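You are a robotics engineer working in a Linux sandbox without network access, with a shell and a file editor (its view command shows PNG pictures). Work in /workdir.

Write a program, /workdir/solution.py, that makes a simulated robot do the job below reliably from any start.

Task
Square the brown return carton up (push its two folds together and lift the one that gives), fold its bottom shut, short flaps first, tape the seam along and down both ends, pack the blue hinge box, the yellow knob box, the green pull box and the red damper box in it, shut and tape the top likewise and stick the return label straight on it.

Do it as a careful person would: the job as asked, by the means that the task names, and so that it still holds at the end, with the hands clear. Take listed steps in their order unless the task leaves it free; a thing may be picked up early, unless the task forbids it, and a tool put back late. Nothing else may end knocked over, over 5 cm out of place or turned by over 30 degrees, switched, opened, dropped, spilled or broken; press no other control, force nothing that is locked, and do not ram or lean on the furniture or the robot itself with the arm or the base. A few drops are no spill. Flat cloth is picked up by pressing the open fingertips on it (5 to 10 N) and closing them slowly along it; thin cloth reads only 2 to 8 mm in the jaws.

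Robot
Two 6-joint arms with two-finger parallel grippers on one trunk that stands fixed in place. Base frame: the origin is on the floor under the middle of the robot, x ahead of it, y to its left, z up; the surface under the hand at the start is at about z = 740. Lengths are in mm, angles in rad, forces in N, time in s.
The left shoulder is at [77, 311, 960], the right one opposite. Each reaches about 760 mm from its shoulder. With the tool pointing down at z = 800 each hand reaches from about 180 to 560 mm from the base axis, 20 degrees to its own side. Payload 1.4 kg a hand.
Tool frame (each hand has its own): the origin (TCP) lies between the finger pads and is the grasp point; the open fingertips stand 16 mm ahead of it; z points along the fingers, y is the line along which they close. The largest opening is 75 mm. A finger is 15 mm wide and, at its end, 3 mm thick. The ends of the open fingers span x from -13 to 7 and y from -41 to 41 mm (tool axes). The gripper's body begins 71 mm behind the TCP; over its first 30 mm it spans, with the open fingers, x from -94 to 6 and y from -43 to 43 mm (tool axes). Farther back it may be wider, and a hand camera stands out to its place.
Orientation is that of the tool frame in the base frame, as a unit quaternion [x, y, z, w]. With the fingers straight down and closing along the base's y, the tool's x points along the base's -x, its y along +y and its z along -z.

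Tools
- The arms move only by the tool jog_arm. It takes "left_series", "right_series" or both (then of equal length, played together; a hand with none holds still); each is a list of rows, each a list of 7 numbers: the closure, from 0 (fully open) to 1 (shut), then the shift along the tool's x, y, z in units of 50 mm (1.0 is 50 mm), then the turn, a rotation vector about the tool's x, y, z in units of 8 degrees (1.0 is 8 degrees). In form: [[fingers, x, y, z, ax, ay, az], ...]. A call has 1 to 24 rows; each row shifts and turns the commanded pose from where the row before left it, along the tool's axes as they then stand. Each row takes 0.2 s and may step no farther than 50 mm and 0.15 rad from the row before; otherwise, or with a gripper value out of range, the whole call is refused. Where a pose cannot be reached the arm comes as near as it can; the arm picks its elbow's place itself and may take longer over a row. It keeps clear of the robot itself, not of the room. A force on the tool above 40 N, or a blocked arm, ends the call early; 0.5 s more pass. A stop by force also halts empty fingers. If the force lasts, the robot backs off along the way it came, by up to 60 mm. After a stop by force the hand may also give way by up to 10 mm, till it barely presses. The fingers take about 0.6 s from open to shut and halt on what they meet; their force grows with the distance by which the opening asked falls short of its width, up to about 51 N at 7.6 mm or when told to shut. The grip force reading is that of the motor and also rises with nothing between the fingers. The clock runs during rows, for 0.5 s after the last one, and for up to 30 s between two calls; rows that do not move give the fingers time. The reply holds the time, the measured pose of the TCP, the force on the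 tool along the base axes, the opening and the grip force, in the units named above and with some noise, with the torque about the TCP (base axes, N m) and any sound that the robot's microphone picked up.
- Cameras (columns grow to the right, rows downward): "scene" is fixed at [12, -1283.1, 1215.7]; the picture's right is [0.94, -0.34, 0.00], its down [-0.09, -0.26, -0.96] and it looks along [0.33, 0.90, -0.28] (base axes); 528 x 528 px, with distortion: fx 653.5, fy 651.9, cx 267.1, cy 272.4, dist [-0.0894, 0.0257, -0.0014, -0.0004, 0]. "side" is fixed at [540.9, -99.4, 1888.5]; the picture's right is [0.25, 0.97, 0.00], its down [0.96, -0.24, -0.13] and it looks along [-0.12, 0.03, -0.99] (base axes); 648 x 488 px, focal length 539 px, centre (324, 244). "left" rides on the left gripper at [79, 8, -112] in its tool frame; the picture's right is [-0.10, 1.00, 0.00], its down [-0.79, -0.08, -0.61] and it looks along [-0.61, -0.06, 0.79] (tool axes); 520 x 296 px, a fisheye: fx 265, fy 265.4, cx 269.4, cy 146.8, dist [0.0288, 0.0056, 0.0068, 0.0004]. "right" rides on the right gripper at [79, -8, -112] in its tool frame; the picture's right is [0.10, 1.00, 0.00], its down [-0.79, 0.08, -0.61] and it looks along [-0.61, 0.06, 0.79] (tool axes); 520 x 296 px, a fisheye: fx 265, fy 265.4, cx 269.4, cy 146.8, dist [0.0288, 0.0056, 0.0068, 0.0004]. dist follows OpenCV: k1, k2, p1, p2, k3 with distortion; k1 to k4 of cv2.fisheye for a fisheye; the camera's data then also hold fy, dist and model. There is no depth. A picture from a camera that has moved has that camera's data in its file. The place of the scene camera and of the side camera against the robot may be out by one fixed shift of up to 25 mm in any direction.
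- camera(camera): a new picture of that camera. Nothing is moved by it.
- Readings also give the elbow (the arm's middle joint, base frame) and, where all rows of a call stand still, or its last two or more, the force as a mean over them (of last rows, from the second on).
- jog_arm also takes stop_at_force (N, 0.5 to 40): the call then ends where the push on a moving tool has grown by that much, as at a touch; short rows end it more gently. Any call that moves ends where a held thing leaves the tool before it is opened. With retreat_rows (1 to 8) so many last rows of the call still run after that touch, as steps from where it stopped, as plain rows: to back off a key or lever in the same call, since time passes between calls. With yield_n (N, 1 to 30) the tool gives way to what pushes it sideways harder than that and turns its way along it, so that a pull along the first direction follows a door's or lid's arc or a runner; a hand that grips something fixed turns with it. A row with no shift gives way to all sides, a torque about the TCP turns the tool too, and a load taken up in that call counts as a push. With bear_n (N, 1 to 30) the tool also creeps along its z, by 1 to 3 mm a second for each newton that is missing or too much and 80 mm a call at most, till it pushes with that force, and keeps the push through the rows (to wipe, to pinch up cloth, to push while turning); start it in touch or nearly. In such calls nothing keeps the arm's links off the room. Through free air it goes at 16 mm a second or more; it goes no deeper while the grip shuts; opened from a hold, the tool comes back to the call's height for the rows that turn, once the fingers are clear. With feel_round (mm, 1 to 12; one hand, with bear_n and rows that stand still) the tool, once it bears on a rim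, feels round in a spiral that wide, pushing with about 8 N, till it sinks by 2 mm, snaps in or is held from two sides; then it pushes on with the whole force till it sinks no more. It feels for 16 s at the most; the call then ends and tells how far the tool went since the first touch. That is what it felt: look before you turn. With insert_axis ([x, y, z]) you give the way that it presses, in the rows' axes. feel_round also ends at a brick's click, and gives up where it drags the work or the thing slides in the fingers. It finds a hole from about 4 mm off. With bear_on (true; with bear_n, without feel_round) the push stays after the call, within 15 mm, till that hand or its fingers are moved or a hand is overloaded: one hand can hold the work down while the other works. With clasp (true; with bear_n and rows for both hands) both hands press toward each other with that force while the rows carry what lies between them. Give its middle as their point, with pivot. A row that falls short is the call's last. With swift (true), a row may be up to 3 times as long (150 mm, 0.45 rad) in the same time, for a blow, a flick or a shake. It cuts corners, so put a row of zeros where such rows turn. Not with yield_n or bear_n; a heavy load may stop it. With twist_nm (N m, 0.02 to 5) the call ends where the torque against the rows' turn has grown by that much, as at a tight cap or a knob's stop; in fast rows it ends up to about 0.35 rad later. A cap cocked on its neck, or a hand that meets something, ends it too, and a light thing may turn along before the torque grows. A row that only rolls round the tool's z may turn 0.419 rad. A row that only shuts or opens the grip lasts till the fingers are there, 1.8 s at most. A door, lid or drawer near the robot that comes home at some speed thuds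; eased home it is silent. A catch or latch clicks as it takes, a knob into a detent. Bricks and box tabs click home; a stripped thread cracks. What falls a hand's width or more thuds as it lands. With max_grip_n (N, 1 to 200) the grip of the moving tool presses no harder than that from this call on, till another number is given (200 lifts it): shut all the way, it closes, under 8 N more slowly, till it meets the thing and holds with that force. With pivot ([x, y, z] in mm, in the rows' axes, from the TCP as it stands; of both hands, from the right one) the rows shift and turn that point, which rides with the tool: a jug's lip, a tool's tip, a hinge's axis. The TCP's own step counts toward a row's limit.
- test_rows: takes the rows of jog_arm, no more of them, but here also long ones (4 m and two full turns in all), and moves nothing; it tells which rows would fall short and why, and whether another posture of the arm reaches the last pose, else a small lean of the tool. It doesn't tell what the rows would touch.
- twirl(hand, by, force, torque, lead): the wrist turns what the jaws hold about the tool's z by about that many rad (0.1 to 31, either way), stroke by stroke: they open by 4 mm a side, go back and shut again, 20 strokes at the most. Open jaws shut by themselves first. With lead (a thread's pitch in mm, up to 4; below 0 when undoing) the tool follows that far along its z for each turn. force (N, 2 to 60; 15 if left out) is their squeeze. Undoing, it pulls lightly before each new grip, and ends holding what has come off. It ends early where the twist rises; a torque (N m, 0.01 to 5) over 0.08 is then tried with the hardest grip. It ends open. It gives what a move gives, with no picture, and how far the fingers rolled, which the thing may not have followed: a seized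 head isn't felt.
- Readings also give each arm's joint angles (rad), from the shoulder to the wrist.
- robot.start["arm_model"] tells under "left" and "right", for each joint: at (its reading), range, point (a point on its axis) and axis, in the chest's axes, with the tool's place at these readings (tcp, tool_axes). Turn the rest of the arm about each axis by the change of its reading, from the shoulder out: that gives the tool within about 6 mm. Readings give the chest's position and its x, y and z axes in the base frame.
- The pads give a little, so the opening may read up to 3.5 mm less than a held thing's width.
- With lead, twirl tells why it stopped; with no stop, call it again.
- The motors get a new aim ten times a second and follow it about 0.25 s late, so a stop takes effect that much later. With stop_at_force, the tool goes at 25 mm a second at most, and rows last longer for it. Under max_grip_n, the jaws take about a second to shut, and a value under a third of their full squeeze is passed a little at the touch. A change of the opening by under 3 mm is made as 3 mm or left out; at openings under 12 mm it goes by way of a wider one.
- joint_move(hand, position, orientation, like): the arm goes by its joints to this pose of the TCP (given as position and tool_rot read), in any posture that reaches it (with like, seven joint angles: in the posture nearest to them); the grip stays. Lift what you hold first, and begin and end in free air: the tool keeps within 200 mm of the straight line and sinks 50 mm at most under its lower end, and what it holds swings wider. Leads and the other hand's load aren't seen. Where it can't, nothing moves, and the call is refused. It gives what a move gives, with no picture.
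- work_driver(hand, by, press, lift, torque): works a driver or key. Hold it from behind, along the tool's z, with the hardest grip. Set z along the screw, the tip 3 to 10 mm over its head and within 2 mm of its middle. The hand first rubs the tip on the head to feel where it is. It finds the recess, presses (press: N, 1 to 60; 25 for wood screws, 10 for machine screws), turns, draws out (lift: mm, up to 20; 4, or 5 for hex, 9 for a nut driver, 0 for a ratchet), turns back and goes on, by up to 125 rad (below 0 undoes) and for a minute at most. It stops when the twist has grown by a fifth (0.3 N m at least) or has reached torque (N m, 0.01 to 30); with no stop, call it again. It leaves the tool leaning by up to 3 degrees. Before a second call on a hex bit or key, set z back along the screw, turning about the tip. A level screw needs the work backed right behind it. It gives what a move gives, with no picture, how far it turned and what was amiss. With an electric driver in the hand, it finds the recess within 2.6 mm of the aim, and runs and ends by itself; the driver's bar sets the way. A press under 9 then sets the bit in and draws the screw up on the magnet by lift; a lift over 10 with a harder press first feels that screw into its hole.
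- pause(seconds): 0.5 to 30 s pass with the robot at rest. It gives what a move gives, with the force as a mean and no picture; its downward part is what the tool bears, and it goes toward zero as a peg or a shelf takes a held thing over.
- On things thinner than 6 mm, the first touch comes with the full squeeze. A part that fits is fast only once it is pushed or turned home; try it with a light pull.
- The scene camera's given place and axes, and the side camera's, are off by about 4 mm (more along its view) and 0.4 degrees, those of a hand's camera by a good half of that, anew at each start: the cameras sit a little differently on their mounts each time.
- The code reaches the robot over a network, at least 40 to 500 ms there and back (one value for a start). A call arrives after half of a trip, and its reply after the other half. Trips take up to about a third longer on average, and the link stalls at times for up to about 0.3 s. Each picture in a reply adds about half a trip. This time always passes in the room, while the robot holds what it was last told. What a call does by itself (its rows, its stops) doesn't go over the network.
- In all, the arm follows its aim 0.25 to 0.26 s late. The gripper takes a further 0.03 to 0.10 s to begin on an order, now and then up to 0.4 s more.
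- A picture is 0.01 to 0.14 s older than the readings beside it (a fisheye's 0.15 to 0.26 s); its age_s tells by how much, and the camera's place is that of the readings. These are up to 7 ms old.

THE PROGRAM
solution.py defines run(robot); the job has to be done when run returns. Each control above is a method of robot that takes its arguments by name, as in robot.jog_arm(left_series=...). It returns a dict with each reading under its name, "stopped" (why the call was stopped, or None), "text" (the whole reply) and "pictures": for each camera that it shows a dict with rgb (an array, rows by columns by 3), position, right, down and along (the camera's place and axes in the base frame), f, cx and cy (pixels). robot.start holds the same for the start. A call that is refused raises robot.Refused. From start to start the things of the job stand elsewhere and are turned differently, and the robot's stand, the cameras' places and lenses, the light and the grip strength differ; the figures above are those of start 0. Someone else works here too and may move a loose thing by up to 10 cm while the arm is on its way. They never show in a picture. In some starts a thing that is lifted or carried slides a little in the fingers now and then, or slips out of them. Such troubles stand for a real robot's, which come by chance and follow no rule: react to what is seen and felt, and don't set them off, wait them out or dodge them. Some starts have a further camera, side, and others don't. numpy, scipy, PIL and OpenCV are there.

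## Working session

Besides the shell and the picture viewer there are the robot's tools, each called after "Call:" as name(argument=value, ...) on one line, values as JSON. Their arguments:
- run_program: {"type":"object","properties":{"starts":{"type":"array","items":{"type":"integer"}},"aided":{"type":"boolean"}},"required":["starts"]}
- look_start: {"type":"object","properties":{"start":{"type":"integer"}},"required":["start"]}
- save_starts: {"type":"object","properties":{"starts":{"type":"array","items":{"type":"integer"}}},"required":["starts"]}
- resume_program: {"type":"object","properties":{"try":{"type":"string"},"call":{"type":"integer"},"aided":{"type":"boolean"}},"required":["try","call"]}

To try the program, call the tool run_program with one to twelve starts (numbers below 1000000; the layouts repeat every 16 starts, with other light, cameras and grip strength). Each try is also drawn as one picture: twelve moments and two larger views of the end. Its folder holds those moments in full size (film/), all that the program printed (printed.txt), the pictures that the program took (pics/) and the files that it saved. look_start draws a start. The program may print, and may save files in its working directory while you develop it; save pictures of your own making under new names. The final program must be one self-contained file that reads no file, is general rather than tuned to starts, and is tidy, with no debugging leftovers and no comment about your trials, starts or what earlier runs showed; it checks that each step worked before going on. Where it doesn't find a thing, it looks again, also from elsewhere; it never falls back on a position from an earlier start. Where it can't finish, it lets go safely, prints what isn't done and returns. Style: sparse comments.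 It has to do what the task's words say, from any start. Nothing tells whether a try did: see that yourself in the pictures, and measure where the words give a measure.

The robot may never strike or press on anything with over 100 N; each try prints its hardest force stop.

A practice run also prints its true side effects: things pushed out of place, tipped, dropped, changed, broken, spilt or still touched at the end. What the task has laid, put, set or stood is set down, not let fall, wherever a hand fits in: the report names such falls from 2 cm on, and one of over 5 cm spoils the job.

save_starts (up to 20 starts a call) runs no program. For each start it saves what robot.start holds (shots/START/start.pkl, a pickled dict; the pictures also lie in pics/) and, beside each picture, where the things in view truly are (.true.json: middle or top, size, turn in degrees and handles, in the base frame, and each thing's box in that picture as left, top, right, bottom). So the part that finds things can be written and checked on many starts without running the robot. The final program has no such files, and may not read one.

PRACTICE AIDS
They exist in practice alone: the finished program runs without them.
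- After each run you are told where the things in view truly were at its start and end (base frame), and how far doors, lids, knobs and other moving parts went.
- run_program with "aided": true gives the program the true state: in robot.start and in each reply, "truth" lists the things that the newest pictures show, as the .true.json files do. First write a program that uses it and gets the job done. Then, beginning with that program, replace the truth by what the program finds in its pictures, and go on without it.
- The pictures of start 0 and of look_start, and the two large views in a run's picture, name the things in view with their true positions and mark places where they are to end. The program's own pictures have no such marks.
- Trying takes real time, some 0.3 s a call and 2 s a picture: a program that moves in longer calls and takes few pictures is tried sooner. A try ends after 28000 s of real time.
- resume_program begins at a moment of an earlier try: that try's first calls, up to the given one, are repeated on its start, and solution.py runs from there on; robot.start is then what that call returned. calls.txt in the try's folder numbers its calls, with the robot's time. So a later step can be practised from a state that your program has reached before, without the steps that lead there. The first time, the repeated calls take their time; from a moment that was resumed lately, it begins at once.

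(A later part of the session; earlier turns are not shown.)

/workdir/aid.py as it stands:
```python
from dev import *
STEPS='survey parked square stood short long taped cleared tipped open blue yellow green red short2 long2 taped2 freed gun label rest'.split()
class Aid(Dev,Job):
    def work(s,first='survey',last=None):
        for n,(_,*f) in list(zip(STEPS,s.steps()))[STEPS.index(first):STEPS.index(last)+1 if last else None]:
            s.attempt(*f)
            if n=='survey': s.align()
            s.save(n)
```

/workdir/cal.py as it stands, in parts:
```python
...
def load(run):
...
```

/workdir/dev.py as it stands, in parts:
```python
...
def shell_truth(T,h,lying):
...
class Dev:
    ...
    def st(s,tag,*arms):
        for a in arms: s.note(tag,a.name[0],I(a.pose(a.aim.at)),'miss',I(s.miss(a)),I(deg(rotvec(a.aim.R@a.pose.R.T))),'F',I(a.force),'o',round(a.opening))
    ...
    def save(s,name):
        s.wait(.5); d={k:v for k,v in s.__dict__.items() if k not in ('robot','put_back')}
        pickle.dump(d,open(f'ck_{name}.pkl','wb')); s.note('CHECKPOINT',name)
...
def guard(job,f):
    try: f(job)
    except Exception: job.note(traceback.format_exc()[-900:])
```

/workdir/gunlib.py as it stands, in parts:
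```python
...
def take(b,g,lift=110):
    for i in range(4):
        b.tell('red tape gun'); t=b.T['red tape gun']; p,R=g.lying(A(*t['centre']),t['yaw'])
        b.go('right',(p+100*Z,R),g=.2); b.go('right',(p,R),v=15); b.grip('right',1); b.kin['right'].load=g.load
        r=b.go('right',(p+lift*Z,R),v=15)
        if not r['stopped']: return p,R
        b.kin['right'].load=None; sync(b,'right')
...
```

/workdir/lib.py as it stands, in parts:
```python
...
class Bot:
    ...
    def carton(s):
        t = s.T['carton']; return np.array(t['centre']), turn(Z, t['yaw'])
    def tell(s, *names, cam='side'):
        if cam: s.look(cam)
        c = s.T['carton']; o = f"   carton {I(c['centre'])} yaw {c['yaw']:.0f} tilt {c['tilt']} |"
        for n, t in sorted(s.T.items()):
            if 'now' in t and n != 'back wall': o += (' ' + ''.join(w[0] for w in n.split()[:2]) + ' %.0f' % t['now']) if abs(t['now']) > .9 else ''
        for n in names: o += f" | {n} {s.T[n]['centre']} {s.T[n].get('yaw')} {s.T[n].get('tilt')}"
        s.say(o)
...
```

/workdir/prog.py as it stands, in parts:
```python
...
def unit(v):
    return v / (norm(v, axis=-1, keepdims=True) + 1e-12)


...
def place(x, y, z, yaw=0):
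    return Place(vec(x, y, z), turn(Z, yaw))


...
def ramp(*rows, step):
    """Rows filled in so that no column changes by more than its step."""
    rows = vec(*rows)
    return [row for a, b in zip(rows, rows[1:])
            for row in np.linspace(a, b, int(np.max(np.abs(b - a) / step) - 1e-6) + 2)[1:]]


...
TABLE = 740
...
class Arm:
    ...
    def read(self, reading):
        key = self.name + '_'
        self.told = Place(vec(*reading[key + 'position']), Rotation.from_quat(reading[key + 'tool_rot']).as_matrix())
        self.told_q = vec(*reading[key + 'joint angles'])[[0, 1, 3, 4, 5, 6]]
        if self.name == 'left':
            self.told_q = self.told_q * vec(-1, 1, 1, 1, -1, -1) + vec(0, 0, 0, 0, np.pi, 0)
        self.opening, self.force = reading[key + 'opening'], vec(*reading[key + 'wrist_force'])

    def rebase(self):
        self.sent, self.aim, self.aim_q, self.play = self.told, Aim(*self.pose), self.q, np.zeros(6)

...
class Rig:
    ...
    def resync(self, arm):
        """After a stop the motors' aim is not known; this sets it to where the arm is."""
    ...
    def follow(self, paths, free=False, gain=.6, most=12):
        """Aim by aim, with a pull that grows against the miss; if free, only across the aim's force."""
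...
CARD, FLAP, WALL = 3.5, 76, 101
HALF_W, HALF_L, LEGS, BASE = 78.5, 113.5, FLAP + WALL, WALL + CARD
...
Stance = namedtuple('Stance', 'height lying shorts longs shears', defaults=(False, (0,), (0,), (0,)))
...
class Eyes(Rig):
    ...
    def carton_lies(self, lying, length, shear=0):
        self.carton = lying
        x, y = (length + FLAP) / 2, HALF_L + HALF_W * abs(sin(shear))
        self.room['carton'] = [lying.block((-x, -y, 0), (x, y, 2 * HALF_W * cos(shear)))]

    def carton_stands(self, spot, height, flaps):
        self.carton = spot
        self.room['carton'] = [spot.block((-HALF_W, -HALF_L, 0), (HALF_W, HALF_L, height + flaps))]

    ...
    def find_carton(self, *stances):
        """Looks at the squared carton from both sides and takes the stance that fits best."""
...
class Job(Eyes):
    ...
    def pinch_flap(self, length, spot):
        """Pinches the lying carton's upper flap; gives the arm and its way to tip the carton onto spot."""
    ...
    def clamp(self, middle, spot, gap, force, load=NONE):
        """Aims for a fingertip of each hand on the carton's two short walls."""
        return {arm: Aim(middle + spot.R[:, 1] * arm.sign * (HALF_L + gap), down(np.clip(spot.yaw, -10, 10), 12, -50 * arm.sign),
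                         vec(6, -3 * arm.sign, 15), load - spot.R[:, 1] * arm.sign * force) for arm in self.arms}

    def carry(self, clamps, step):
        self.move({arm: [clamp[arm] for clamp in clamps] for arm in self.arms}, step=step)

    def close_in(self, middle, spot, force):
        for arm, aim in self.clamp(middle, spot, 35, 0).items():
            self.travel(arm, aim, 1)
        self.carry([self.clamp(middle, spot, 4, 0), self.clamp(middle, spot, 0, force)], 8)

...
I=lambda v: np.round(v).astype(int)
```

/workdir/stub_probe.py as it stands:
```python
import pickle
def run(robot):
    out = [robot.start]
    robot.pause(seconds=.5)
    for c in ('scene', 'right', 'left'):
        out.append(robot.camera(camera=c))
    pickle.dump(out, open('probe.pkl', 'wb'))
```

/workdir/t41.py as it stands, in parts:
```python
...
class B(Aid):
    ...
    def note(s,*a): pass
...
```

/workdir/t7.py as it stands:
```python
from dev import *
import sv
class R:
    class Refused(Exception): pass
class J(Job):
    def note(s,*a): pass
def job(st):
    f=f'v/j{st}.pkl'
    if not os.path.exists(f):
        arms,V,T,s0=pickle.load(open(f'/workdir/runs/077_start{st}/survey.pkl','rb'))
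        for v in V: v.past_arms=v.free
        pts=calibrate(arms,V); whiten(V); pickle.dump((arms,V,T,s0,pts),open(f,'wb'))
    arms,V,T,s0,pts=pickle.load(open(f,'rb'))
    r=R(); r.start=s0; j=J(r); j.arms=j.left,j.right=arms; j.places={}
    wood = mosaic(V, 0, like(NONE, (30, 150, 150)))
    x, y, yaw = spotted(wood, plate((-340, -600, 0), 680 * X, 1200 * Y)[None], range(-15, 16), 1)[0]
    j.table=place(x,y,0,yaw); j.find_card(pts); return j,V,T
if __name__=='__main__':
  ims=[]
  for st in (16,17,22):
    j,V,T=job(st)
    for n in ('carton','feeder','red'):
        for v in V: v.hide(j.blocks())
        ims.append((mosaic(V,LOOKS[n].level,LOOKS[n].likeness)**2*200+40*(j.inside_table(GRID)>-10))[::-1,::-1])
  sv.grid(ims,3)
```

```bash
cd /workdir; cp final.py solution.py; cut -c1-200 runs/126*/log.txt; ls runs/126*/pics/*.png | tail -12 | tr '\n' ' '
```

```text
[996 3048s]  heard: snap
[1023 3105s] shell [382 -81  11   1  99  96  89  90] err [-1 -1  1  1  9  6 -2 -4] q70
[1024 3110s] CHECKPOINT stuck
[1027 3119s] closed l [362  28 824] miss [-1  2 -2] [1 0 0] F [-1  4  1] o 0
[1027 3119s] closed r [ 400 -190  822] miss [ 4 -2  0] [-1 -1  0] F [ 2 -6 -1] o 0
[1028 3119s]  carton [458 -66 792] yaw -80 tilt 90 | bb 90 bt 90 fb 90 ft 90 lb 90 lt 90 lw 90 rb 90 rt 93 rw 90
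[1031 3122s] carry l [388  32 826] miss [-9  0 -4] [ 0  2 -1] F [-2  4  0] o 0
[1031 3122s] carry r [ 425 -186  828] miss [-4 -4 -6] [-1  1  0] F [-1 -3  0] o 0
[1032 3122s]  carton [459 -67 792] yaw -80 tilt 90 | bb 90 bt 90 fb 90 ft 90 lb 90 lt 90 lw 90 rb 90 rt 93 rw 90
[1033 3124s] carry l [406  35 825] miss [-8  0 -3] [ 0  2 -1] F [-2  3  0] o 0
[1033 3124s] carry r [ 442 -184  827] miss [-3 -5 -5] [-1  1  0] F [-1 -3  0] o 0
[1034 3124s]  carton [459 -68 792] yaw -80 tilt 90 | bb 90 bt 90 fb 90 ft 90 lb 90 lt 90 lw 90 rb 90 rt 93 rw 90
[1035 3126s] carry l [425  37 827] miss [-8  0 -5] [ 0  2 -1] F [-1  4 -1] o 0
[1035 3126s] carry r [ 460 -182  828] miss [-3 -5 -6] [-1  1  0] F [-3 -1 -1] o 0
[1036 3126s]  carton [460 -68 792] yaw -80 tilt 90 | bb 90 bt 90 fb 90 ft 90 lb 90 lt 90 lw 90 rb 90 rt 93 rw 90
[1037 3128s] carry l [447  32 837] miss [-12   7 -15] [2 3 0] F [-1  0  0] o 0
[1037 3128s] carry r [ 476 -176  829] miss [-1 -9 -7] [-2  1 -1] F [-2 -1  0] o 0
[1038 3128s]  carton [461 -68 792] yaw -80 tilt 90 | bb 90 bt 90 fb 90 ft 90 lb 90 lt 90 lw 90 rb 90 rt 93 rw 90
runs/126_start100/pics/1597_right.png runs/126_start100/pics/1600_right.png runs/126_start100/pics/1603_right.png runs/126_start100/pics/1608_scene.png runs/126_start100/pics/1609_left.png runs/126_start100/pics/1610_right.png runs/126_start100/pics/1612_scene.png runs/126_start100/pics/1614_scene.png runs/126_start100/pics/1616_scene.png runs/126_start100/pics/1618_scene.png runs/126_start100/pics/1619_left.png runs/126_start100/pics/1620_right.png 
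```

```bash
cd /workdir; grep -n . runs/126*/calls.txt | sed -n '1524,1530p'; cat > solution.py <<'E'
import sys; sys.path.insert(0,'/workdir')
from aid import *
def main(b):
    b.load('126_start100','stuck'); b.take(b.robot.start); left,right=b.arms; z=82
    for force,drag,goal in ((8,2,(440,-78,10)),(8,2,(390,-78,10)),(11,2.5,(445,-78,10)),(11,2.5,(390,-78,6)),(14,2.5,(445,-78,10))):
        start,goal=b.carton,place(*goal[:2],TABLE,goal[2])
        b.close_in(start(0,0,z),start,force); b.st('closed',*b.arms)
        spots=[place(x,y,TABLE,yaw) for x,y,yaw in ramp(*[(*s.p[:2],s.yaw) for s in (start,goal)],step=(10,10,1.5))]
        b.carry([b.clamp(s(0,0,z),s,0,force,drag*unit(goal.p-start.p)) for s in spots],12); b.st('carry',*b.arms); b.tell()
        b.follow({arm: [aim] * 4 for arm, aim in b.clamp(goal(0, 0, z), goal, 0, force).items()}, free=True, most=3); b.st('followed',*b.arms)
        b.carry([b.clamp(goal(0, 0, z), goal, gap, 0) for gap in (0, 35)], 12); b.tell()
        x=shell_truth(b.T,BASE,False); b.note('RESULT',force,I(goal.p),goal.yaw,I(x[:4]))
        b.carton_stands(place(*x[:2],TABLE,x[2]),BASE,CARD)
def run(robot): guard(Aid(robot),main)
E
```

```text
1524:1524 3105.4 s pause
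1525:1525 3105.8 s camera
1526:1526 3109.5 s pause
1527:1527 3112.9 s jog_arm
1528:1528 3116.3 s jog_arm
1529:1529 3118.6 s jog_arm
1530:1530 3119.1 s camera
```

Call:
resume_program(try="126_start100", call=1526, aided=true)

```text
start 100: the program ran to its end; ended at 3195 s after 55 calls; force stops 0; side effects: none; picture: runs/127_start100/film.png
truly, at the start (base frame, mm): brown return carton middle [378.0, 206.0, 742.0], turned -94.0 degrees; blue hinge box middle [480.0, 389.0, 759.0], turned -168.0 degrees; brown return carton inside top [334.0, 209.0, 818.0], turned -94.0 degrees; yellow knob box middle [427.0, 554.0, 759.0], turned 103.0 degrees; green pull box middle [358.0, 419.0, 755.0], turned -71.0 degrees; red damper box middle [560.0, 535.0, 754.0], turned -128.0 degrees; return label middle [431.0, -327.0, 815.0], turned -81.0 degrees; brown return carton back bottom flap middle [280.0, 62.0, 751.0], turned to 0.0 degrees (shut 90.0, open 0.0); brown return carton right bottom flap middle [281.0, 27.0, 744.0], turned to -0.0 degrees (shut 90.0, open 0.0); brown return carton back wall middle [369.0, 56.0, 751.0], turned to 178.0 degrees (shut 90.0, open 0.0); brown return carton right wall middle [366.0, 21.0, 744.0], turned to 2.0 degrees (shut 90.0, open 0.0); brown return carton right top flap middle [451.0, 16.0, 744.0], turned to -0.0 degrees (shut 90.0, open 0.0); brown return carton back top flap middle [457.0, 51.0, 751.0], turned to 0.0 degrees (shut 90.0, open 0.0); brown return carton front bottom flap middle [290.0, 212.0, 742.0], turned to 0.0 degrees (shut 90.0, open 0.0); brown return carton left bottom flap middle [296.0, 247.0, 748.0], turned to 0.0 degrees (shut 90.0, open 0.0); brown return carton left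 wall middle [381.0, 241.0, 748.0], turned to 2.0 degrees (shut 90.0, open 0.0)
truly, at the end (base frame, mm): brown return carton middle [537.0, -67.0, 792.0], turned -82.0 degrees; return label middle [431.0, -327.0, 815.0], turned -81.0 degrees; brown return carton left wall middle [445.0, 34.0, 792.0], turned to 90.4 degrees (shut 90.0, open 0.0); brown return carton right wall middle [477.0, -188.0, 792.0], turned to 90.4 degrees (shut 90.0, open 0.0); brown return carton left top flap middle [450.0, -4.0, 839.0], turned to 89.8 degrees (shut 90.0, open 0.0); brown return carton right top flap middle [472.0, -150.0, 837.0], turned to 93.2 degrees (shut 90.0, open 0.0); label feeder middle [456.0, -323.0, 777.0], turned -81.0 degrees; brown return carton back top flap middle [423.0, -82.0, 843.0], turned to 90.2 degrees (shut 90.0, open 0.0); brown return carton front top flap middle [500.0, -72.0, 843.0], turned to 90.1 degrees (shut 90.0, open 0.0); brown return carton back wall middle [385.0, -88.0, 792.0], turned to 89.6 degrees (shut 90.0, open 0.0); red tape gun middle [298.0, -361.0, 769.0], turned -90.0 degrees; carton leaflet middle [758.0, 240.0, 873.0], turned -89.0 degrees
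truly, parts that move: brown return carton back bottom flap turns from 90 (shut) to 0 (open) degrees: 0 at the start, 0 to 90 on the way, 90 at the end; brown return carton right bottom flap turns from 90 (shut) to 0 (open) degrees: -0 at the start, -0 to 89.7 on the way, 89.7 at the end; brown return carton back wall turns from 90 (shut) to 0 (open) degrees: 178 at the start, 89.6 to 178 on the way, 89.6 at the end; brown return carton right wall turns from 90 (shut) to 0 (open) degrees: 2 at the start, 2 to 90.4 on the way, 90.4 at the end; brown return carton right top flap turns from 90 (shut) to 0 (open) degrees: -0 at the start, -0 to 93.3 on the way, 93.2 at the end; brown return carton back top flap turns from 90 (shut) to 0 (open) degrees: 0 at the start, 0 to 90.3 on the way, 90.2 at the end; brown return carton front bottom flap turns from 90 (shut) to 0 (open) degrees: 0 at the start, 0 to 0 on the way, 0 at the end; brown return carton left bottom flap turns from 90 (shut) to 0 (open) degrees: 0 at the start, 0 to 0 on the way, 0 at the end
```

```bash
cd /workdir; cp final.py solution.py; cut -c1-100 runs/127*/log.txt
```

```text
[1027 3119s] closed l [363  28 826] miss [-2  3 -4] [1 1 0] F [-4  9  2] o 0
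[1027 3119s] closed r [ 398 -189  822] miss [ 6 -3  0] [-1 -2  0] F [ 2 -9  0] o 0
[1028 3121s] carry l [432  32 828] miss [-12   2  -6] [ 0  3 -1] F [-2  6 -2] o 0
[1028 3121s] carry r [ 462 -185  826] miss [-2 -4 -4] [-1  1  0] F [-2 -5  0] o 0
[1029 3121s]  carton [515 -66 792] yaw -81 tilt 90 | bb 90 bt 90 fb 90 ft 90 lb 90 lt 90 lw 90 rb 90
[1033 3127s] followed l [422  30 825] miss [-1  4 -3] [1 1 1] F [0 6 1] o 0
[1033 3127s] followed r [ 459 -186  825] miss [ 0 -4 -3] [-1  0  0] F [ 0 -7  1] o 0
[1035 3129s]  carton [515 -66 792] yaw -81 tilt 90 | bb 90 bt 90 fb 90 ft 90 lb 90 lt 90 lw 90 rb 90
[1035 3129s] RESULT 8 [440 -78 740] 9.999999999999998 [439 -78   9  -1]
[1038 3135s] closed l [422  31 827] miss [-1  4 -5] [1 1 0] F [-2  7  1] o 0
[1038 3135s] closed r [ 452 -186  820] miss [ 6 -3  2] [-1 -1  0] F [ 1 -9  0] o 0
[1039 3137s] carry l [367  33 819] miss [4 1 3] [ 0 -1  1] F [1 8 1] o 0
[1039 3137s] carry r [ 399 -184  821] miss [11 -6  1] [-1 -3  0] F [ 3 -7 -1] o 0
[1040 3137s]  carton [470 -65 792] yaw -84 tilt 90 | bb 90 bt 90 fb 90 ft 90 lb 90 lt 90 lw 90 rb 90
[1044 3142s] followed l [369  33 821] miss [1 1 1] [0 0 0] F [-1  6 -1] o 0
[1044 3142s] followed r [ 407 -185  821] miss [ 3 -5  1] [-1  0  0] F [ 2 -6 -1] o 0
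[1046 3145s]  carton [473 -64 792] yaw -82 tilt 90 | bb 90 bt 90 fb 90 ft 90 lb 90 lt 90 lw 90 rb 90
[1046 3145s] RESULT 8 [390 -78 740] 9.999999999999998 [396 -74   8  -1]
[1049 3151s] closed l [382  34 827] miss [-2  4 -5] [1 1 0] F [-2 10  1] o 0
[1049 3151s] closed r [ 408 -183  823] miss [ 5 -4 -1] [-1 -1  0] F [  2 -12   0] o 0
[1050 3153s] carry l [441  31 831] miss [-16   3  -9] [ 1  4 -1] F [-4  8 -2] o 0
[1050 3153s] carry r [ 469 -185  827] miss [-4 -4 -5] [-1  2  0] F [-2 -8 -1] o 0
[1051 3153s]  carton [531 -66 792] yaw -82 tilt 90 | bb 90 bt 90 fb 90 ft 90 lb 90 lt 90 lw 90 rb 90
[1055 3158s] followed l [430  30 827] miss [-5  4 -5] [1 1 0] F [0 9 2] o 0
[1055 3158s] followed r [ 464 -185  826] miss [ 1 -5 -4] [-1  0  0] F [ 0 -9  2] o 0
[1057 3161s]  carton [529 -67 792] yaw -82 tilt 90 | bb 90 bt 90 fb 90 ft 90 lb 90 lt 90 lw 90 rb 90
[1057 3161s] RESULT 11 [445 -78 740] 9.999999999999998 [452 -77   8  -1]
[1060 3167s] closed l [437  31 826] miss [-1  5 -4] [1 1 0] F [-4 11  2] o 0
[1060 3167s] closed r [ 464 -185  821] miss [ 4 -5  1] [-1 -1  0] F [  4 -11  -1] o 0
[1061 3169s] carry l [381  32 827] miss [-3  3 -5] [1 1 0] F [ 2 11  0] o 0
[1061 3169s] carry r [ 387 -186  821] miss [14 -5  1] [-1 -4  0] F [  2 -11   0] o 0
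[1062 3169s]  carton [464 -73 792] yaw -88 tilt 90 | bb 90 bt 90 fb 90 ft 90 lb 90 lt 90 lw 90 rb 90
[1066 3175s] followed l [381  32 826] miss [-3  3 -4] [1 1 0] F [1 8 0] o 0
[1066 3175s] followed r [ 399 -187  822] miss [ 3 -4  0] [-1 -1  0] F [ 0 -8  0] o 0
[1068 3177s]  carton [467 -71 792] yaw -86 tilt 90 | bb 90 bt 90 fb 90 ft 90 lb 90 lt 90 lw 90 rb 90
[1068 3177s] RESULT 11 [390 -78 740] 6.000000000000001 [390 -76   4  -1]
[1071 3184s] closed l [383  32 827] miss [-1  5 -5] [1 1 0] F [-2 14  1] o 0
[1071 3184s] closed r [ 393 -185  823] miss [ 5 -4 -1] [-1 -1  0] F [  1 -13   0] o 0
[1072 3186s] carry l [440  33 827] miss [-15   1  -5] [ 0  4 -1] F [-3 11 -1] o 0
[1072 3186s] carry r [ 466 -182  825] miss [-1 -7 -3] [-1  1 -1] F [ -3 -11  -1] o 0
[1073 3186s]  carton [531 -64 792] yaw -82 tilt 90 | bb 90 bt 90 fb 90 ft 90 lb 90 lt 90 lw 90 rb 90
[1077 3191s] followed l [435  31 827] miss [-10   3  -5] [ 1  2 -1] F [ 0 12  0] o 0
[1077 3191s] followed r [ 463 -182  825] miss [ 1 -7 -3] [-1  0 -1] F [  0 -12   1] o 0
[1079 3194s]  carton [528 -64 792] yaw -82 tilt 90 | bb 90 bt 90 fb 90 ft 90 lb 90 lt 90 lw 90 rb 90
[1079 3194s] RESULT 14 [445 -78 740] 9.999999999999998 [452 -75   8   0]
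```

```bash
cd /workdir; cp stub_probe.py solution.py
```

```text
(no output)
```

Call:
resume_program(try="122_start97", call=253, aided=true)

```text
start 97: the program ran to its end; ended at 433 s after 4 calls; force stops 0; side effects: none; picture: runs/128_start97/film.png
truly, at the start (base frame, mm): blue hinge box middle [502.0, 345.0, 759.0], turned 64.0 degrees; brown return carton inside top [464.0, 156.0, 818.0], turned -93.0 degrees; yellow knob box middle [750.0, 413.0, 759.0], turned 97.0 degrees; green pull box middle [523.0, 512.0, 755.0], turned -48.0 degrees; red damper box middle [682.0, 186.0, 754.0], turned 134.0 degrees; return label middle [572.0, -398.0, 815.0], turned -61.0 degrees; brown return carton back bottom flap middle [413.0, 9.0, 751.0], turned to 0.0 degrees (shut 90.0, open 0.0); brown return carton right bottom flap middle [416.0, -27.0, 744.0], turned to -0.0 degrees (shut 90.0, open 0.0); brown return carton front bottom flap middle [420.0, 158.0, 742.0], turned to 0.0 degrees (shut 90.0, open 0.0); brown return carton back wall middle [502.0, 5.0, 751.0], turned to 178.0 degrees (shut 90.0, open 0.0); brown return carton right wall middle [501.0, -31.0, 744.0], turned to 2.0 degrees (shut 90.0, open 0.0); brown return carton left bottom flap middle [425.0, 193.0, 748.0], turned to 0.0 degrees (shut 90.0, open 0.0); brown return carton left wall middle [510.0, 189.0, 748.0], turned to 2.0 degrees (shut 90.0, open 0.0); brown return carton right top flap middle [585.0, -34.0, 744.0], turned to -0.0 degrees (shut 90.0, open 0.0); brown return carton back top flap middle [591.0, 1.0, 751.0], turned to 0.0 degrees (shut 90.0, open 0.0); red tape gun middle [567.0, -196.0, 769.0], turned 2.0 degrees
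truly, at the end (base frame, mm): brown return carton middle [515.0, 125.0, 742.0], turned -81.0 degrees; blue hinge box middle [502.0, 345.0, 759.0], turned 64.0 degrees; brown return carton inside top [471.0, 118.0, 818.0], turned -81.0 degrees; yellow knob box middle [750.0, 413.0, 759.0], turned 97.0 degrees; green pull box middle [523.0, 512.0, 755.0], turned -48.0 degrees; red damper box middle [697.0, 188.0, 754.0], turned 120.0 degrees; return label middle [572.0, -398.0, 815.0], turned -61.0 degrees; brown return carton back bottom flap middle [433.0, 78.0, 891.0], turned to 1.5 degrees (shut 90.0, open 0.0); brown return carton right bottom flap middle [452.0, -15.0, 816.0], turned to 1.4 degrees (shut 90.0, open 0.0); brown return carton back wall middle [521.0, 92.0, 892.0], turned to 102.8 degrees (shut 90.0, open 0.0); brown return carton left bottom flap middle [416.0, 205.0, 817.0], turned to 0.1 degrees (shut 90.0, open 0.0); brown return carton right wall middle [536.0, -2.0, 816.0], turned to 77.2 degrees (shut 90.0, open 0.0); brown return carton back top flap middle [608.0, 107.0, 892.0], turned to 0.0 degrees (shut 90.0, open 0.0); brown return carton left wall middle [500.0, 219.0, 817.0], turned to 77.2 degrees (shut 90.0, open 0.0); brown return carton front bottom flap middle [428.0, 111.0, 742.0], turned to 1.0 degrees (shut 90.0, open 0.0); brown return carton right top flap middle [620.0, 12.0, 816.0], turned to -0.0 degrees (shut 90.0, open 0.0)
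truly, parts that move: brown return carton back bottom flap turns from 90 (shut) to 0 (open) degrees: 0 at the start, -0.4 to 7.2 on the way, 1.5 at the end; brown return carton right bottom flap turns from 90 (shut) to 0 (open) degrees: -0 at the start, -0.1 to 5.2 on the way, 1.4 at the end; brown return carton front bottom flap turns from 90 (shut) to 0 (open) degrees: 0 at the start, -1 to 1.3 on the way, 1 at the end; brown return carton back wall turns from 90 (shut) to 0 (open) degrees: 178 at the start, 45 to 178 on the way, 102.8 at the end; brown return carton right wall turns from 90 (shut) to 0 (open) degrees: 2 at the start, 2 to 135 on the way, 77.2 at the end; brown return carton left bottom flap turns from 90 (shut) to 0 (open) degrees: 0 at the start, 0 to 0.1 on the way, 0.1 at the end; brown return carton left wall turns from 90 (shut) to 0 (open) degrees: 2 at the start, 2 to 135 on the way, 77.2 at the end; brown return carton right top flap turns from 90 (shut) to 0 (open) degrees: -0 at the start, -0 to -0 on the way, -0 at the end
```

```bash
cd /workdir; cp final.py solution.py; python3 - <<'E'
import re
for run,hi in (('122_start97',609),('124_start97',300)):
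    L=[l.split() for l in open(f'runs/{run}/calls.txt')]
    s=''.join({'jog_arm':'j','pause':'p','camera':'c','joint_move':'M'}[l[3]] for l in L[:hi])
    out=[]
    for m in re.finditer(r'(?:j{1,2}pc){2,}|j+|.',s):
        t=m[0]; out.append(f'F{t.count("c")}({m.end()}:{float(L[m.end()-1][1]):.0f}s)' if t.count('c')>1 else f'j{len(t)}' if t[0]=='j' else t)
    print(' '.join(out))
E
```

```text
j3 p c F40(128:191s) j3 p c j9 p c F3(154:235s) j8 p c F4(178:289s) p c j23 p j4 p c F5(226:382s) j9 p c F5(253:431s) j10 p c F4(278:490s) j5 p j4 p c F23(364:662s) j12 p c F13(420:767s) j8 p c F5(446:820s) j8 p c F13(498:912s) j11 p c F4(524:963s) j7 p c F18(590:1077s) j4 p c j13
j3 p c F35(111:133s) j1 p F5(129:192s) j4 p c j7 p F4(157:237s) j8 p c F4(181:293s) p c j20 c p j4 p c F5(227:384s) p j11 p c F5(257:446s) p j5 c p j2 c F5(285:526s) p j8 c j5
```

```bash
cd /workdir; cat > solution.py <<'E'
import sys; sys.path.insert(0,'/workdir')
from aid import *
def main(b):
    b.load('124_start97','square'); b.take(b.robot.start); b.tell(); b.note(I(shell_truth(b.T,LEGS,True)))
    for a in b.arms: a.read(b.robot.start); a.rebase(); a.adrift=True
    for a in b.arms: b.resync(a)
    for i in range(2):
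        b.carton_lies(place(498,150,TABLE,-4),LEGS); b.find_carton(Stance(LEGS,True))
    b.save('square')
def run(robot): guard(Aid(robot),main)
E
```

```text
(no output)
```

Call:
resume_program(try="122_start97", call=226, aided=true)

```text
start 97: the program ran to its end; ended at 451 s after 44 calls; force stops 0; side effects: none; picture: runs/129_start97/film.png
truly, at the start (base frame, mm): blue hinge box middle [502.0, 345.0, 759.0], turned 64.0 degrees; brown return carton inside top [464.0, 156.0, 818.0], turned -93.0 degrees; yellow knob box middle [750.0, 413.0, 759.0], turned 97.0 degrees; green pull box middle [523.0, 512.0, 755.0], turned -48.0 degrees; red damper box middle [682.0, 186.0, 754.0], turned 134.0 degrees; return label middle [572.0, -398.0, 815.0], turned -61.0 degrees; brown return carton back bottom flap middle [413.0, 9.0, 751.0], turned to 0.0 degrees (shut 90.0, open 0.0); brown return carton right bottom flap middle [416.0, -27.0, 744.0], turned to -0.0 degrees (shut 90.0, open 0.0); brown return carton front bottom flap middle [420.0, 158.0, 742.0], turned to 0.0 degrees (shut 90.0, open 0.0); brown return carton back wall middle [502.0, 5.0, 751.0], turned to 178.0 degrees (shut 90.0, open 0.0); brown return carton right wall middle [501.0, -31.0, 744.0], turned to 2.0 degrees (shut 90.0, open 0.0); brown return carton left bottom flap middle [425.0, 193.0, 748.0], turned to 0.0 degrees (shut 90.0, open 0.0); brown return carton left wall middle [510.0, 189.0, 748.0], turned to 2.0 degrees (shut 90.0, open 0.0); brown return carton right top flap middle [585.0, -34.0, 744.0], turned to -0.0 degrees (shut 90.0, open 0.0); brown return carton back top flap middle [591.0, 1.0, 751.0], turned to 0.0 degrees (shut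 90.0, open 0.0); red tape gun middle [567.0, -196.0, 769.0], turned 2.0 degrees
truly, at the end (base frame, mm): brown return carton middle [513.0, 123.0, 742.0], turned -91.0 degrees; blue hinge box middle [502.0, 345.0, 759.0], turned 64.0 degrees; brown return carton inside top [469.0, 124.0, 819.0], turned -91.0 degrees; yellow knob box middle [750.0, 413.0, 759.0], turned 97.0 degrees; green pull box middle [523.0, 512.0, 755.0], turned -48.0 degrees; red damper box middle [682.0, 186.0, 754.0], turned 134.0 degrees; return label middle [572.0, -398.0, 815.0], turned -61.0 degrees; brown return carton back bottom flap middle [425.0, 131.0, 896.0], turned to -0.4 degrees (shut 90.0, open 0.0); brown return carton right bottom flap middle [427.0, 17.0, 818.0], turned to 1.5 degrees (shut 90.0, open 0.0); brown return carton back wall middle [514.0, 130.0, 895.0], turned to 87.4 degrees (shut 90.0, open 0.0); brown return carton left bottom flap middle [430.0, 239.0, 819.0], turned to 0.1 degrees (shut 90.0, open 0.0); brown return carton right wall middle [512.0, 15.0, 819.0], turned to 92.6 degrees (shut 90.0, open 0.0); brown return carton front bottom flap middle [425.0, 124.0, 742.0], turned to -0.0 degrees (shut 90.0, open 0.0); brown return carton left wall middle [515.0, 238.0, 819.0], turned to 92.6 degrees (shut 90.0, open 0.0); brown return carton back top flap middle [602.0, 129.0, 895.0], turned to 0.0 degrees (shut 90.0, open 0.0); brown return carton right top flap middle [597.0, 14.0, 818.0], turned to -0.0 degrees (shut 90.0, open 0.0)
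truly, parts that move: brown return carton back bottom flap turns from 90 (shut) to 0 (open) degrees: 0 at the start, -0.4 to 0 on the way, -0.4 at the end; brown return carton right bottom flap turns from 90 (shut) to 0 (open) degrees: -0 at the start, -0.1 to 5.2 on the way, 1.5 at the end; brown return carton front bottom flap turns from 90 (shut) to 0 (open) degrees: 0 at the start, -1 to 0 on the way, -0 at the end; brown return carton back wall turns from 90 (shut) to 0 (open) degrees: 178 at the start, 45 to 178 on the way, 87.4 at the end; brown return carton right wall turns from 90 (shut) to 0 (open) degrees: 2 at the start, 2 to 135 on the way, 92.6 at the end; brown return carton left bottom flap turns from 90 (shut) to 0 (open) degrees: 0 at the start, 0 to 0.1 on the way, 0.1 at the end; brown return carton left wall turns from 90 (shut) to 0 (open) degrees: 2 at the start, 2 to 135 on the way, 92.6 at the end; brown return carton right top flap turns from 90 (shut) to 0 (open) degrees: -0 at the start, -0 to -0 on the way, -0 at the end
```

```bash
cd /workdir; cp final.py solution.py; cut -c1-160 runs/129*/log.txt; ls runs/129*/pics/*.png | tr '\n' ' '
```

```text
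[229 387s]  carton [512 128 742] yaw -91 tilt 0 | lw 93 rb 2 rw 93
[229 387s] [512 131  -1   3   0   0   0   0]
[251 414s] shell [512 131   0   3   1   1   0   2] err [-1  0  0  0  1  1  0  2] q61
[271 448s] shell [512 130   0   2   1   0  -1   3] err [ 0 -1  1  0  1  0 -1  3] q68
[272 451s] CHECKPOINT square
runs/129_start97/pics/262_right.png runs/129_start97/pics/263_scene.png runs/129_start97/pics/269_left.png runs/129_start97/pics/272_left.png runs/129_start97/pics/275_left.png runs/129_start97/pics/280_right.png runs/129_start97/pics/283_right.png runs/129_start97/pics/286_right.png runs/129_start97/pics/290_left.png runs/129_start97/pics/294_left.png runs/129_start97/pics/297_left.png runs/129_start97/pics/301_right.png runs/129_start97/pics/304_right.png runs/129_start97/pics/307_right.png 
```

```bash
cd /workdir; cp stub_probe.py solution.py
```

```text
(no output)
```

Call:
resume_program(try="122_start97", call=229, aided=true)

```text
start 97: the program ran to its end; ended at 394 s after 4 calls; force stops 0; side effects: return carton back bottom is still touched; picture: runs/130_start97/film.png
truly, at the start (base frame, mm): blue hinge box middle [502.0, 345.0, 759.0], turned 64.0 degrees; brown return carton inside top [464.0, 156.0, 818.0], turned -93.0 degrees; yellow knob box middle [750.0, 413.0, 759.0], turned 97.0 degrees; green pull box middle [523.0, 512.0, 755.0], turned -48.0 degrees; red damper box middle [682.0, 186.0, 754.0], turned 134.0 degrees; return label middle [572.0, -398.0, 815.0], turned -61.0 degrees; brown return carton back bottom flap middle [413.0, 9.0, 751.0], turned to 0.0 degrees (shut 90.0, open 0.0); brown return carton right bottom flap middle [416.0, -27.0, 744.0], turned to -0.0 degrees (shut 90.0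, open 0.0); brown return carton front bottom flap middle [420.0, 158.0, 742.0], turned to 0.0 degrees (shut 90.0, open 0.0); brown return carton back wall middle [502.0, 5.0, 751.0], turned to 178.0 degrees (shut 90.0, open 0.0); brown return carton right wall middle [501.0, -31.0, 744.0], turned to 2.0 degrees (shut 90.0, open 0.0); brown return carton left bottom flap middle [425.0, 193.0, 748.0], turned to 0.0 degrees (shut 90.0, open 0.0); brown return carton left wall middle [510.0, 189.0, 748.0], turned to 2.0 degrees (shut 90.0, open 0.0); brown return carton right top flap middle [585.0, -34.0, 744.0], turned to -0.0 degrees (shut 90.0, open 0.0); brown return carton back top flap middle [591.0, 1.0, 751.0], turned to 0.0 degrees (shut 90.0, open 0.0); red tape gun middle [567.0, -196.0, 769.0], turned 2.0 degrees
truly, at the end (base frame, mm): brown return carton middle [543.0, 135.0, 742.0], turned -81.0 degrees; blue hinge box middle [502.0, 345.0, 759.0], turned 64.0 degrees; yellow knob box middle [750.0, 413.0, 759.0], turned 97.0 degrees; green pull box middle [523.0, 512.0, 755.0], turned -48.0 degrees; red damper box middle [697.0, 188.0, 754.0], turned 120.0 degrees; return label middle [572.0, -398.0, 815.0], turned -61.0 degrees; brown return carton back bottom flap middle [444.0, 191.0, 876.0], turned to 2.8 degrees (shut 90.0, open 0.0); brown return carton right bottom flap middle [471.0, 47.0, 810.0], turned to 1.5 degrees (shut 90.0, open 0.0); brown return carton back wall middle [532.0, 204.0, 878.0], turned to 62.0 degrees (shut 90.0, open 0.0); brown return carton front bottom flap middle [456.0, 121.0, 742.0], turned to 0.3 degrees (shut 90.0, open 0.0); brown return carton right wall middle [555.0, 59.0, 811.0], turned to 118.0 degrees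 (shut 90.0, open 0.0); brown return carton left bottom flap middle [436.0, 267.0, 809.0], turned to 0.1 degrees (shut 90.0, open 0.0); brown return carton left wall middle [520.0, 280.0, 809.0], turned to 118.0 degrees (shut 90.0, open 0.0); brown return carton back top flap middle [620.0, 218.0, 878.0], turned to 0.0 degrees (shut 90.0, open 0.0); brown return carton right top flap middle [639.0, 73.0, 811.0], turned to -0.0 degrees (shut 90.0, open 0.0); brown return carton front top flap middle [631.0, 149.0, 743.0], turned to 0.4 degrees (shut 90.0, open 0.0)
truly, parts that move: brown return carton back bottom flap turns from 90 (shut) to 0 (open) degrees: 0 at the start, -0.4 to 7.2 on the way, 2.8 at the end; brown return carton right bottom flap turns from 90 (shut) to 0 (open) degrees: -0 at the start, -0 to 1.5 on the way, 1.5 at the end; brown return carton front bottom flap turns from 90 (shut) to 0 (open) degrees: 0 at the start, 0 to 0.3 on the way, 0.3 at the end; brown return carton back wall turns from 90 (shut) to 0 (open) degrees: 178 at the start, 62 to 178 on the way, 62 at the end; brown return carton right wall turns from 90 (shut) to 0 (open) degrees: 2 at the start, 2 to 118 on the way, 118 at the end; brown return carton left bottom flap turns from 90 (shut) to 0 (open) degrees: 0 at the start, 0 to 0.1 on the way, 0.1 at the end; brown return carton left wall turns from 90 (shut) to 0 (open) degrees: 2 at the start, 2 to 118 on the way, 118 at the end; brown return carton right top flap turns from 90 (shut) to 0 (open) degrees: -0 at the start, -0 to -0 on the way, -0 at the end
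```

```bash
cd /workdir; cp final.py solution.py; python3 - <<'E'
import pickle,glob,cv2,numpy as np
o=pickle.load(open(sorted(glob.glob('runs/130*/probe.pkl'))[0],'rb'))
print(o[0]['text'][:900])
ims=[list(r['pictures'].values())[0]['rgb'][...,::-1] for r in o[1:]]
cv2.imwrite('v/a.png',np.hstack([cv2.resize(ims[0],(592,592)),np.vstack(ims[1:])]))
E
```

```text
clock: 392.2
left_position: [269.7, 463.1, 980.1]
left_tool_rot: [-0.285, 0.948, 0.049, 0.133]
left_wrist_force: [1.4, -0.2, 0.0]
left_torque: [0.02, 0.01, 0.05]
left_opening: 74.8
left_gripper_force: 0.1
left_joint angles: [-0.653, -0.122, 0.0, 1.929, 1.051, 1.567, -0.068]
left_elbow: [49.9, 293.2, 1222.0]
right_position: [433.2, 109.3, 896.9]
right_tool_rot: [0.699, -0.323, 0.116, -0.628]
right_wrist_force: [1.1, -0.1, -0.3]
right_torque: [0.0, 0.04, 0.05]
right_opening: 59.4
right_gripper_force: 0.1
right_joint angles: [0.888, 0.67, 0.0, 2.159, -1.072, 1.506, -1.332]
right_elbow: [176.0, -157.1, 1166.9]
right joints allow a turn about the tool's z of: [3.316, -0.698]
chest position: [-0.2, -0.0, 960.0]
chest axes: [[1.0, 0.0, 0.0], [0.0, 1.0, 0.0], [0.0, 0.0, 1.0]]
```

View /workdir/v/a.png

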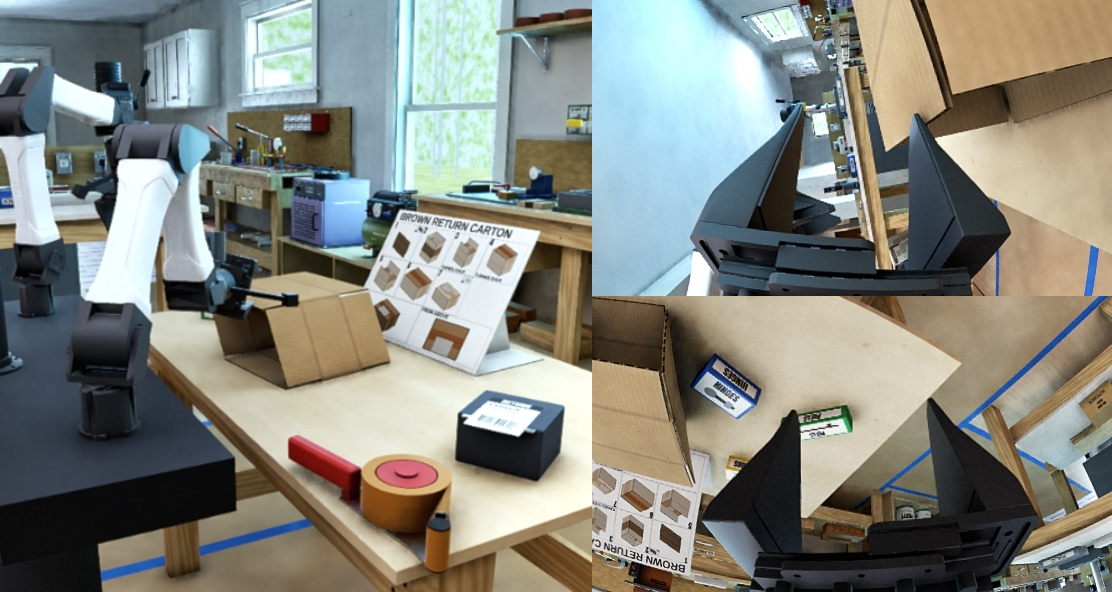

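```bash
cd /workdir; cat > t44.py <<'E'
from t41 import *
b=B('runs/129_start97/ck_square.pkl'); o=pickle.load(open(glob.glob('runs/130*/probe.pkl')[0],'rb'))
for a in b.arms: a.read(o[0])
P=b.right.pose; print('pose',I(P.p),'z',I(P.R[:,2]*100),'y',I(P.R[:,1]*100),'x',I(P.R[:,0]*100)); print(I(b.carton.p),b.carton.yaw)
class Stop(Exception): pass
def travel(arm,aim,*a,**k): print(arm.name,'to',I(aim.point),'z',I(aim.R[:,2]*100),'y',I(aim.R[:,1]*100))
def go(arm,*aims,**k):
    for aim in aims: print('go',I(aim.point))
    raise Stop
b.travel=travel; b.go=go; b.rest=lambda *a:0
try: b.pinch_flap(LEGS,b.tape_spot)
except Stop: pass
E
python3 t44.py; grep -h "pinched\|MISS carton" runs/1[012]*/log.txt | sed 's/^\[[0-9]* [0-9]*s\]//' | awk '{print}' | cut -c1-70 | sort | awk 'NR%3==0' | head -30; grep -l "MISS carton" runs/*/log.txt
```

```text
pose [416 113 910] z [ 55  82 -13] y [-24   1 -97] x [ 80 -57 -20]
[512 130 740] -0.09216210038862403
right to [377  53 903] z [ 56  82 -15] y [-26   0 -97]
go [415 111 895]
go [415 111 907]
 pinched l [414 -49 911] miss [-3  1 -4] [0 1 0] F [ 0  0 -1] o 2
 pinched r [ 414 -112  916] miss [-2 -1 -9] [0 2 0] F [ 0 -1  0] o 3
 pinched r [ 416 -108  911] miss [-2 -2 -4] [0 1 0] F [ 1  0 -1] o 2
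 pinched r [ 417 -111  911] miss [-1 -1 -4] [0 1 0] F [ 0  0 -1] o 3
 pinched r [ 417 -118  912] miss [-2  0 -5] [0 1 0] F [ 0 -1 -1] o 3
 pinched r [ 418 -108  915] miss [-4  0 -8] [0 2 0] F [ 1  1 -1] o 3
 pinched r [ 419 -106  914] miss [ 0  0 -7] [0 2 0] F [1 0 0] o 2
 pinched r [ 420 -118  914] miss [-3  0 -7] [0 2 0] F [ 0  0 -1] o 3
 pinched r [ 424 -125  917] miss [ -4  -1 -10] [0 2 0] F [0 0 0] o 3
 pinched r [371 136 913] miss [-1 -2 -6] [0 1 0] F [0 0 1] o 3
 pinched r [375 174 911] miss [ 0  0 -4] [0 2 0] F [ 1  1 -1] o 2
 pinched r [379  76 913] miss [-2  0 -6] [0 2 0] F [0 1 0] o 3
 pinched r [382  70 912] miss [ 1  2 -5] [0 1 0] F [ 0 -1  0] o 3
 pinched r [383 191 912] miss [-2  1 -5] [0 2 0] F [ 0 -1 -1] o 3
 pinched r [384 118 914] miss [-3 -2 -7] [0 2 0] F [ 0  0 -1] o 3
 pinched r [385 174 913] miss [-2 -1 -6] [0 2 0] F [ 0 -1  0] o 3
 pinched r [391 194 914] miss [-4 -1 -6] [0 1 0] F [ 0 -1  0] o 3
 pinched r [405 144 911] miss [-1 -1 -3] [ 0  1 -1] F [ 1  1 -1] o 3
 pinched r [417 -90 917] miss [ -2   0 -10] [0 2 0] F [ 0 -1  0] o 3
 pinched r [417 132 910] miss [-1  1 -3] [0 1 0] F [ 0  0 -1] o 3
 pinched r [419 112 909] miss [-1 -1 -2] [0 1 0] F [ 1  0 -1] o 3
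```

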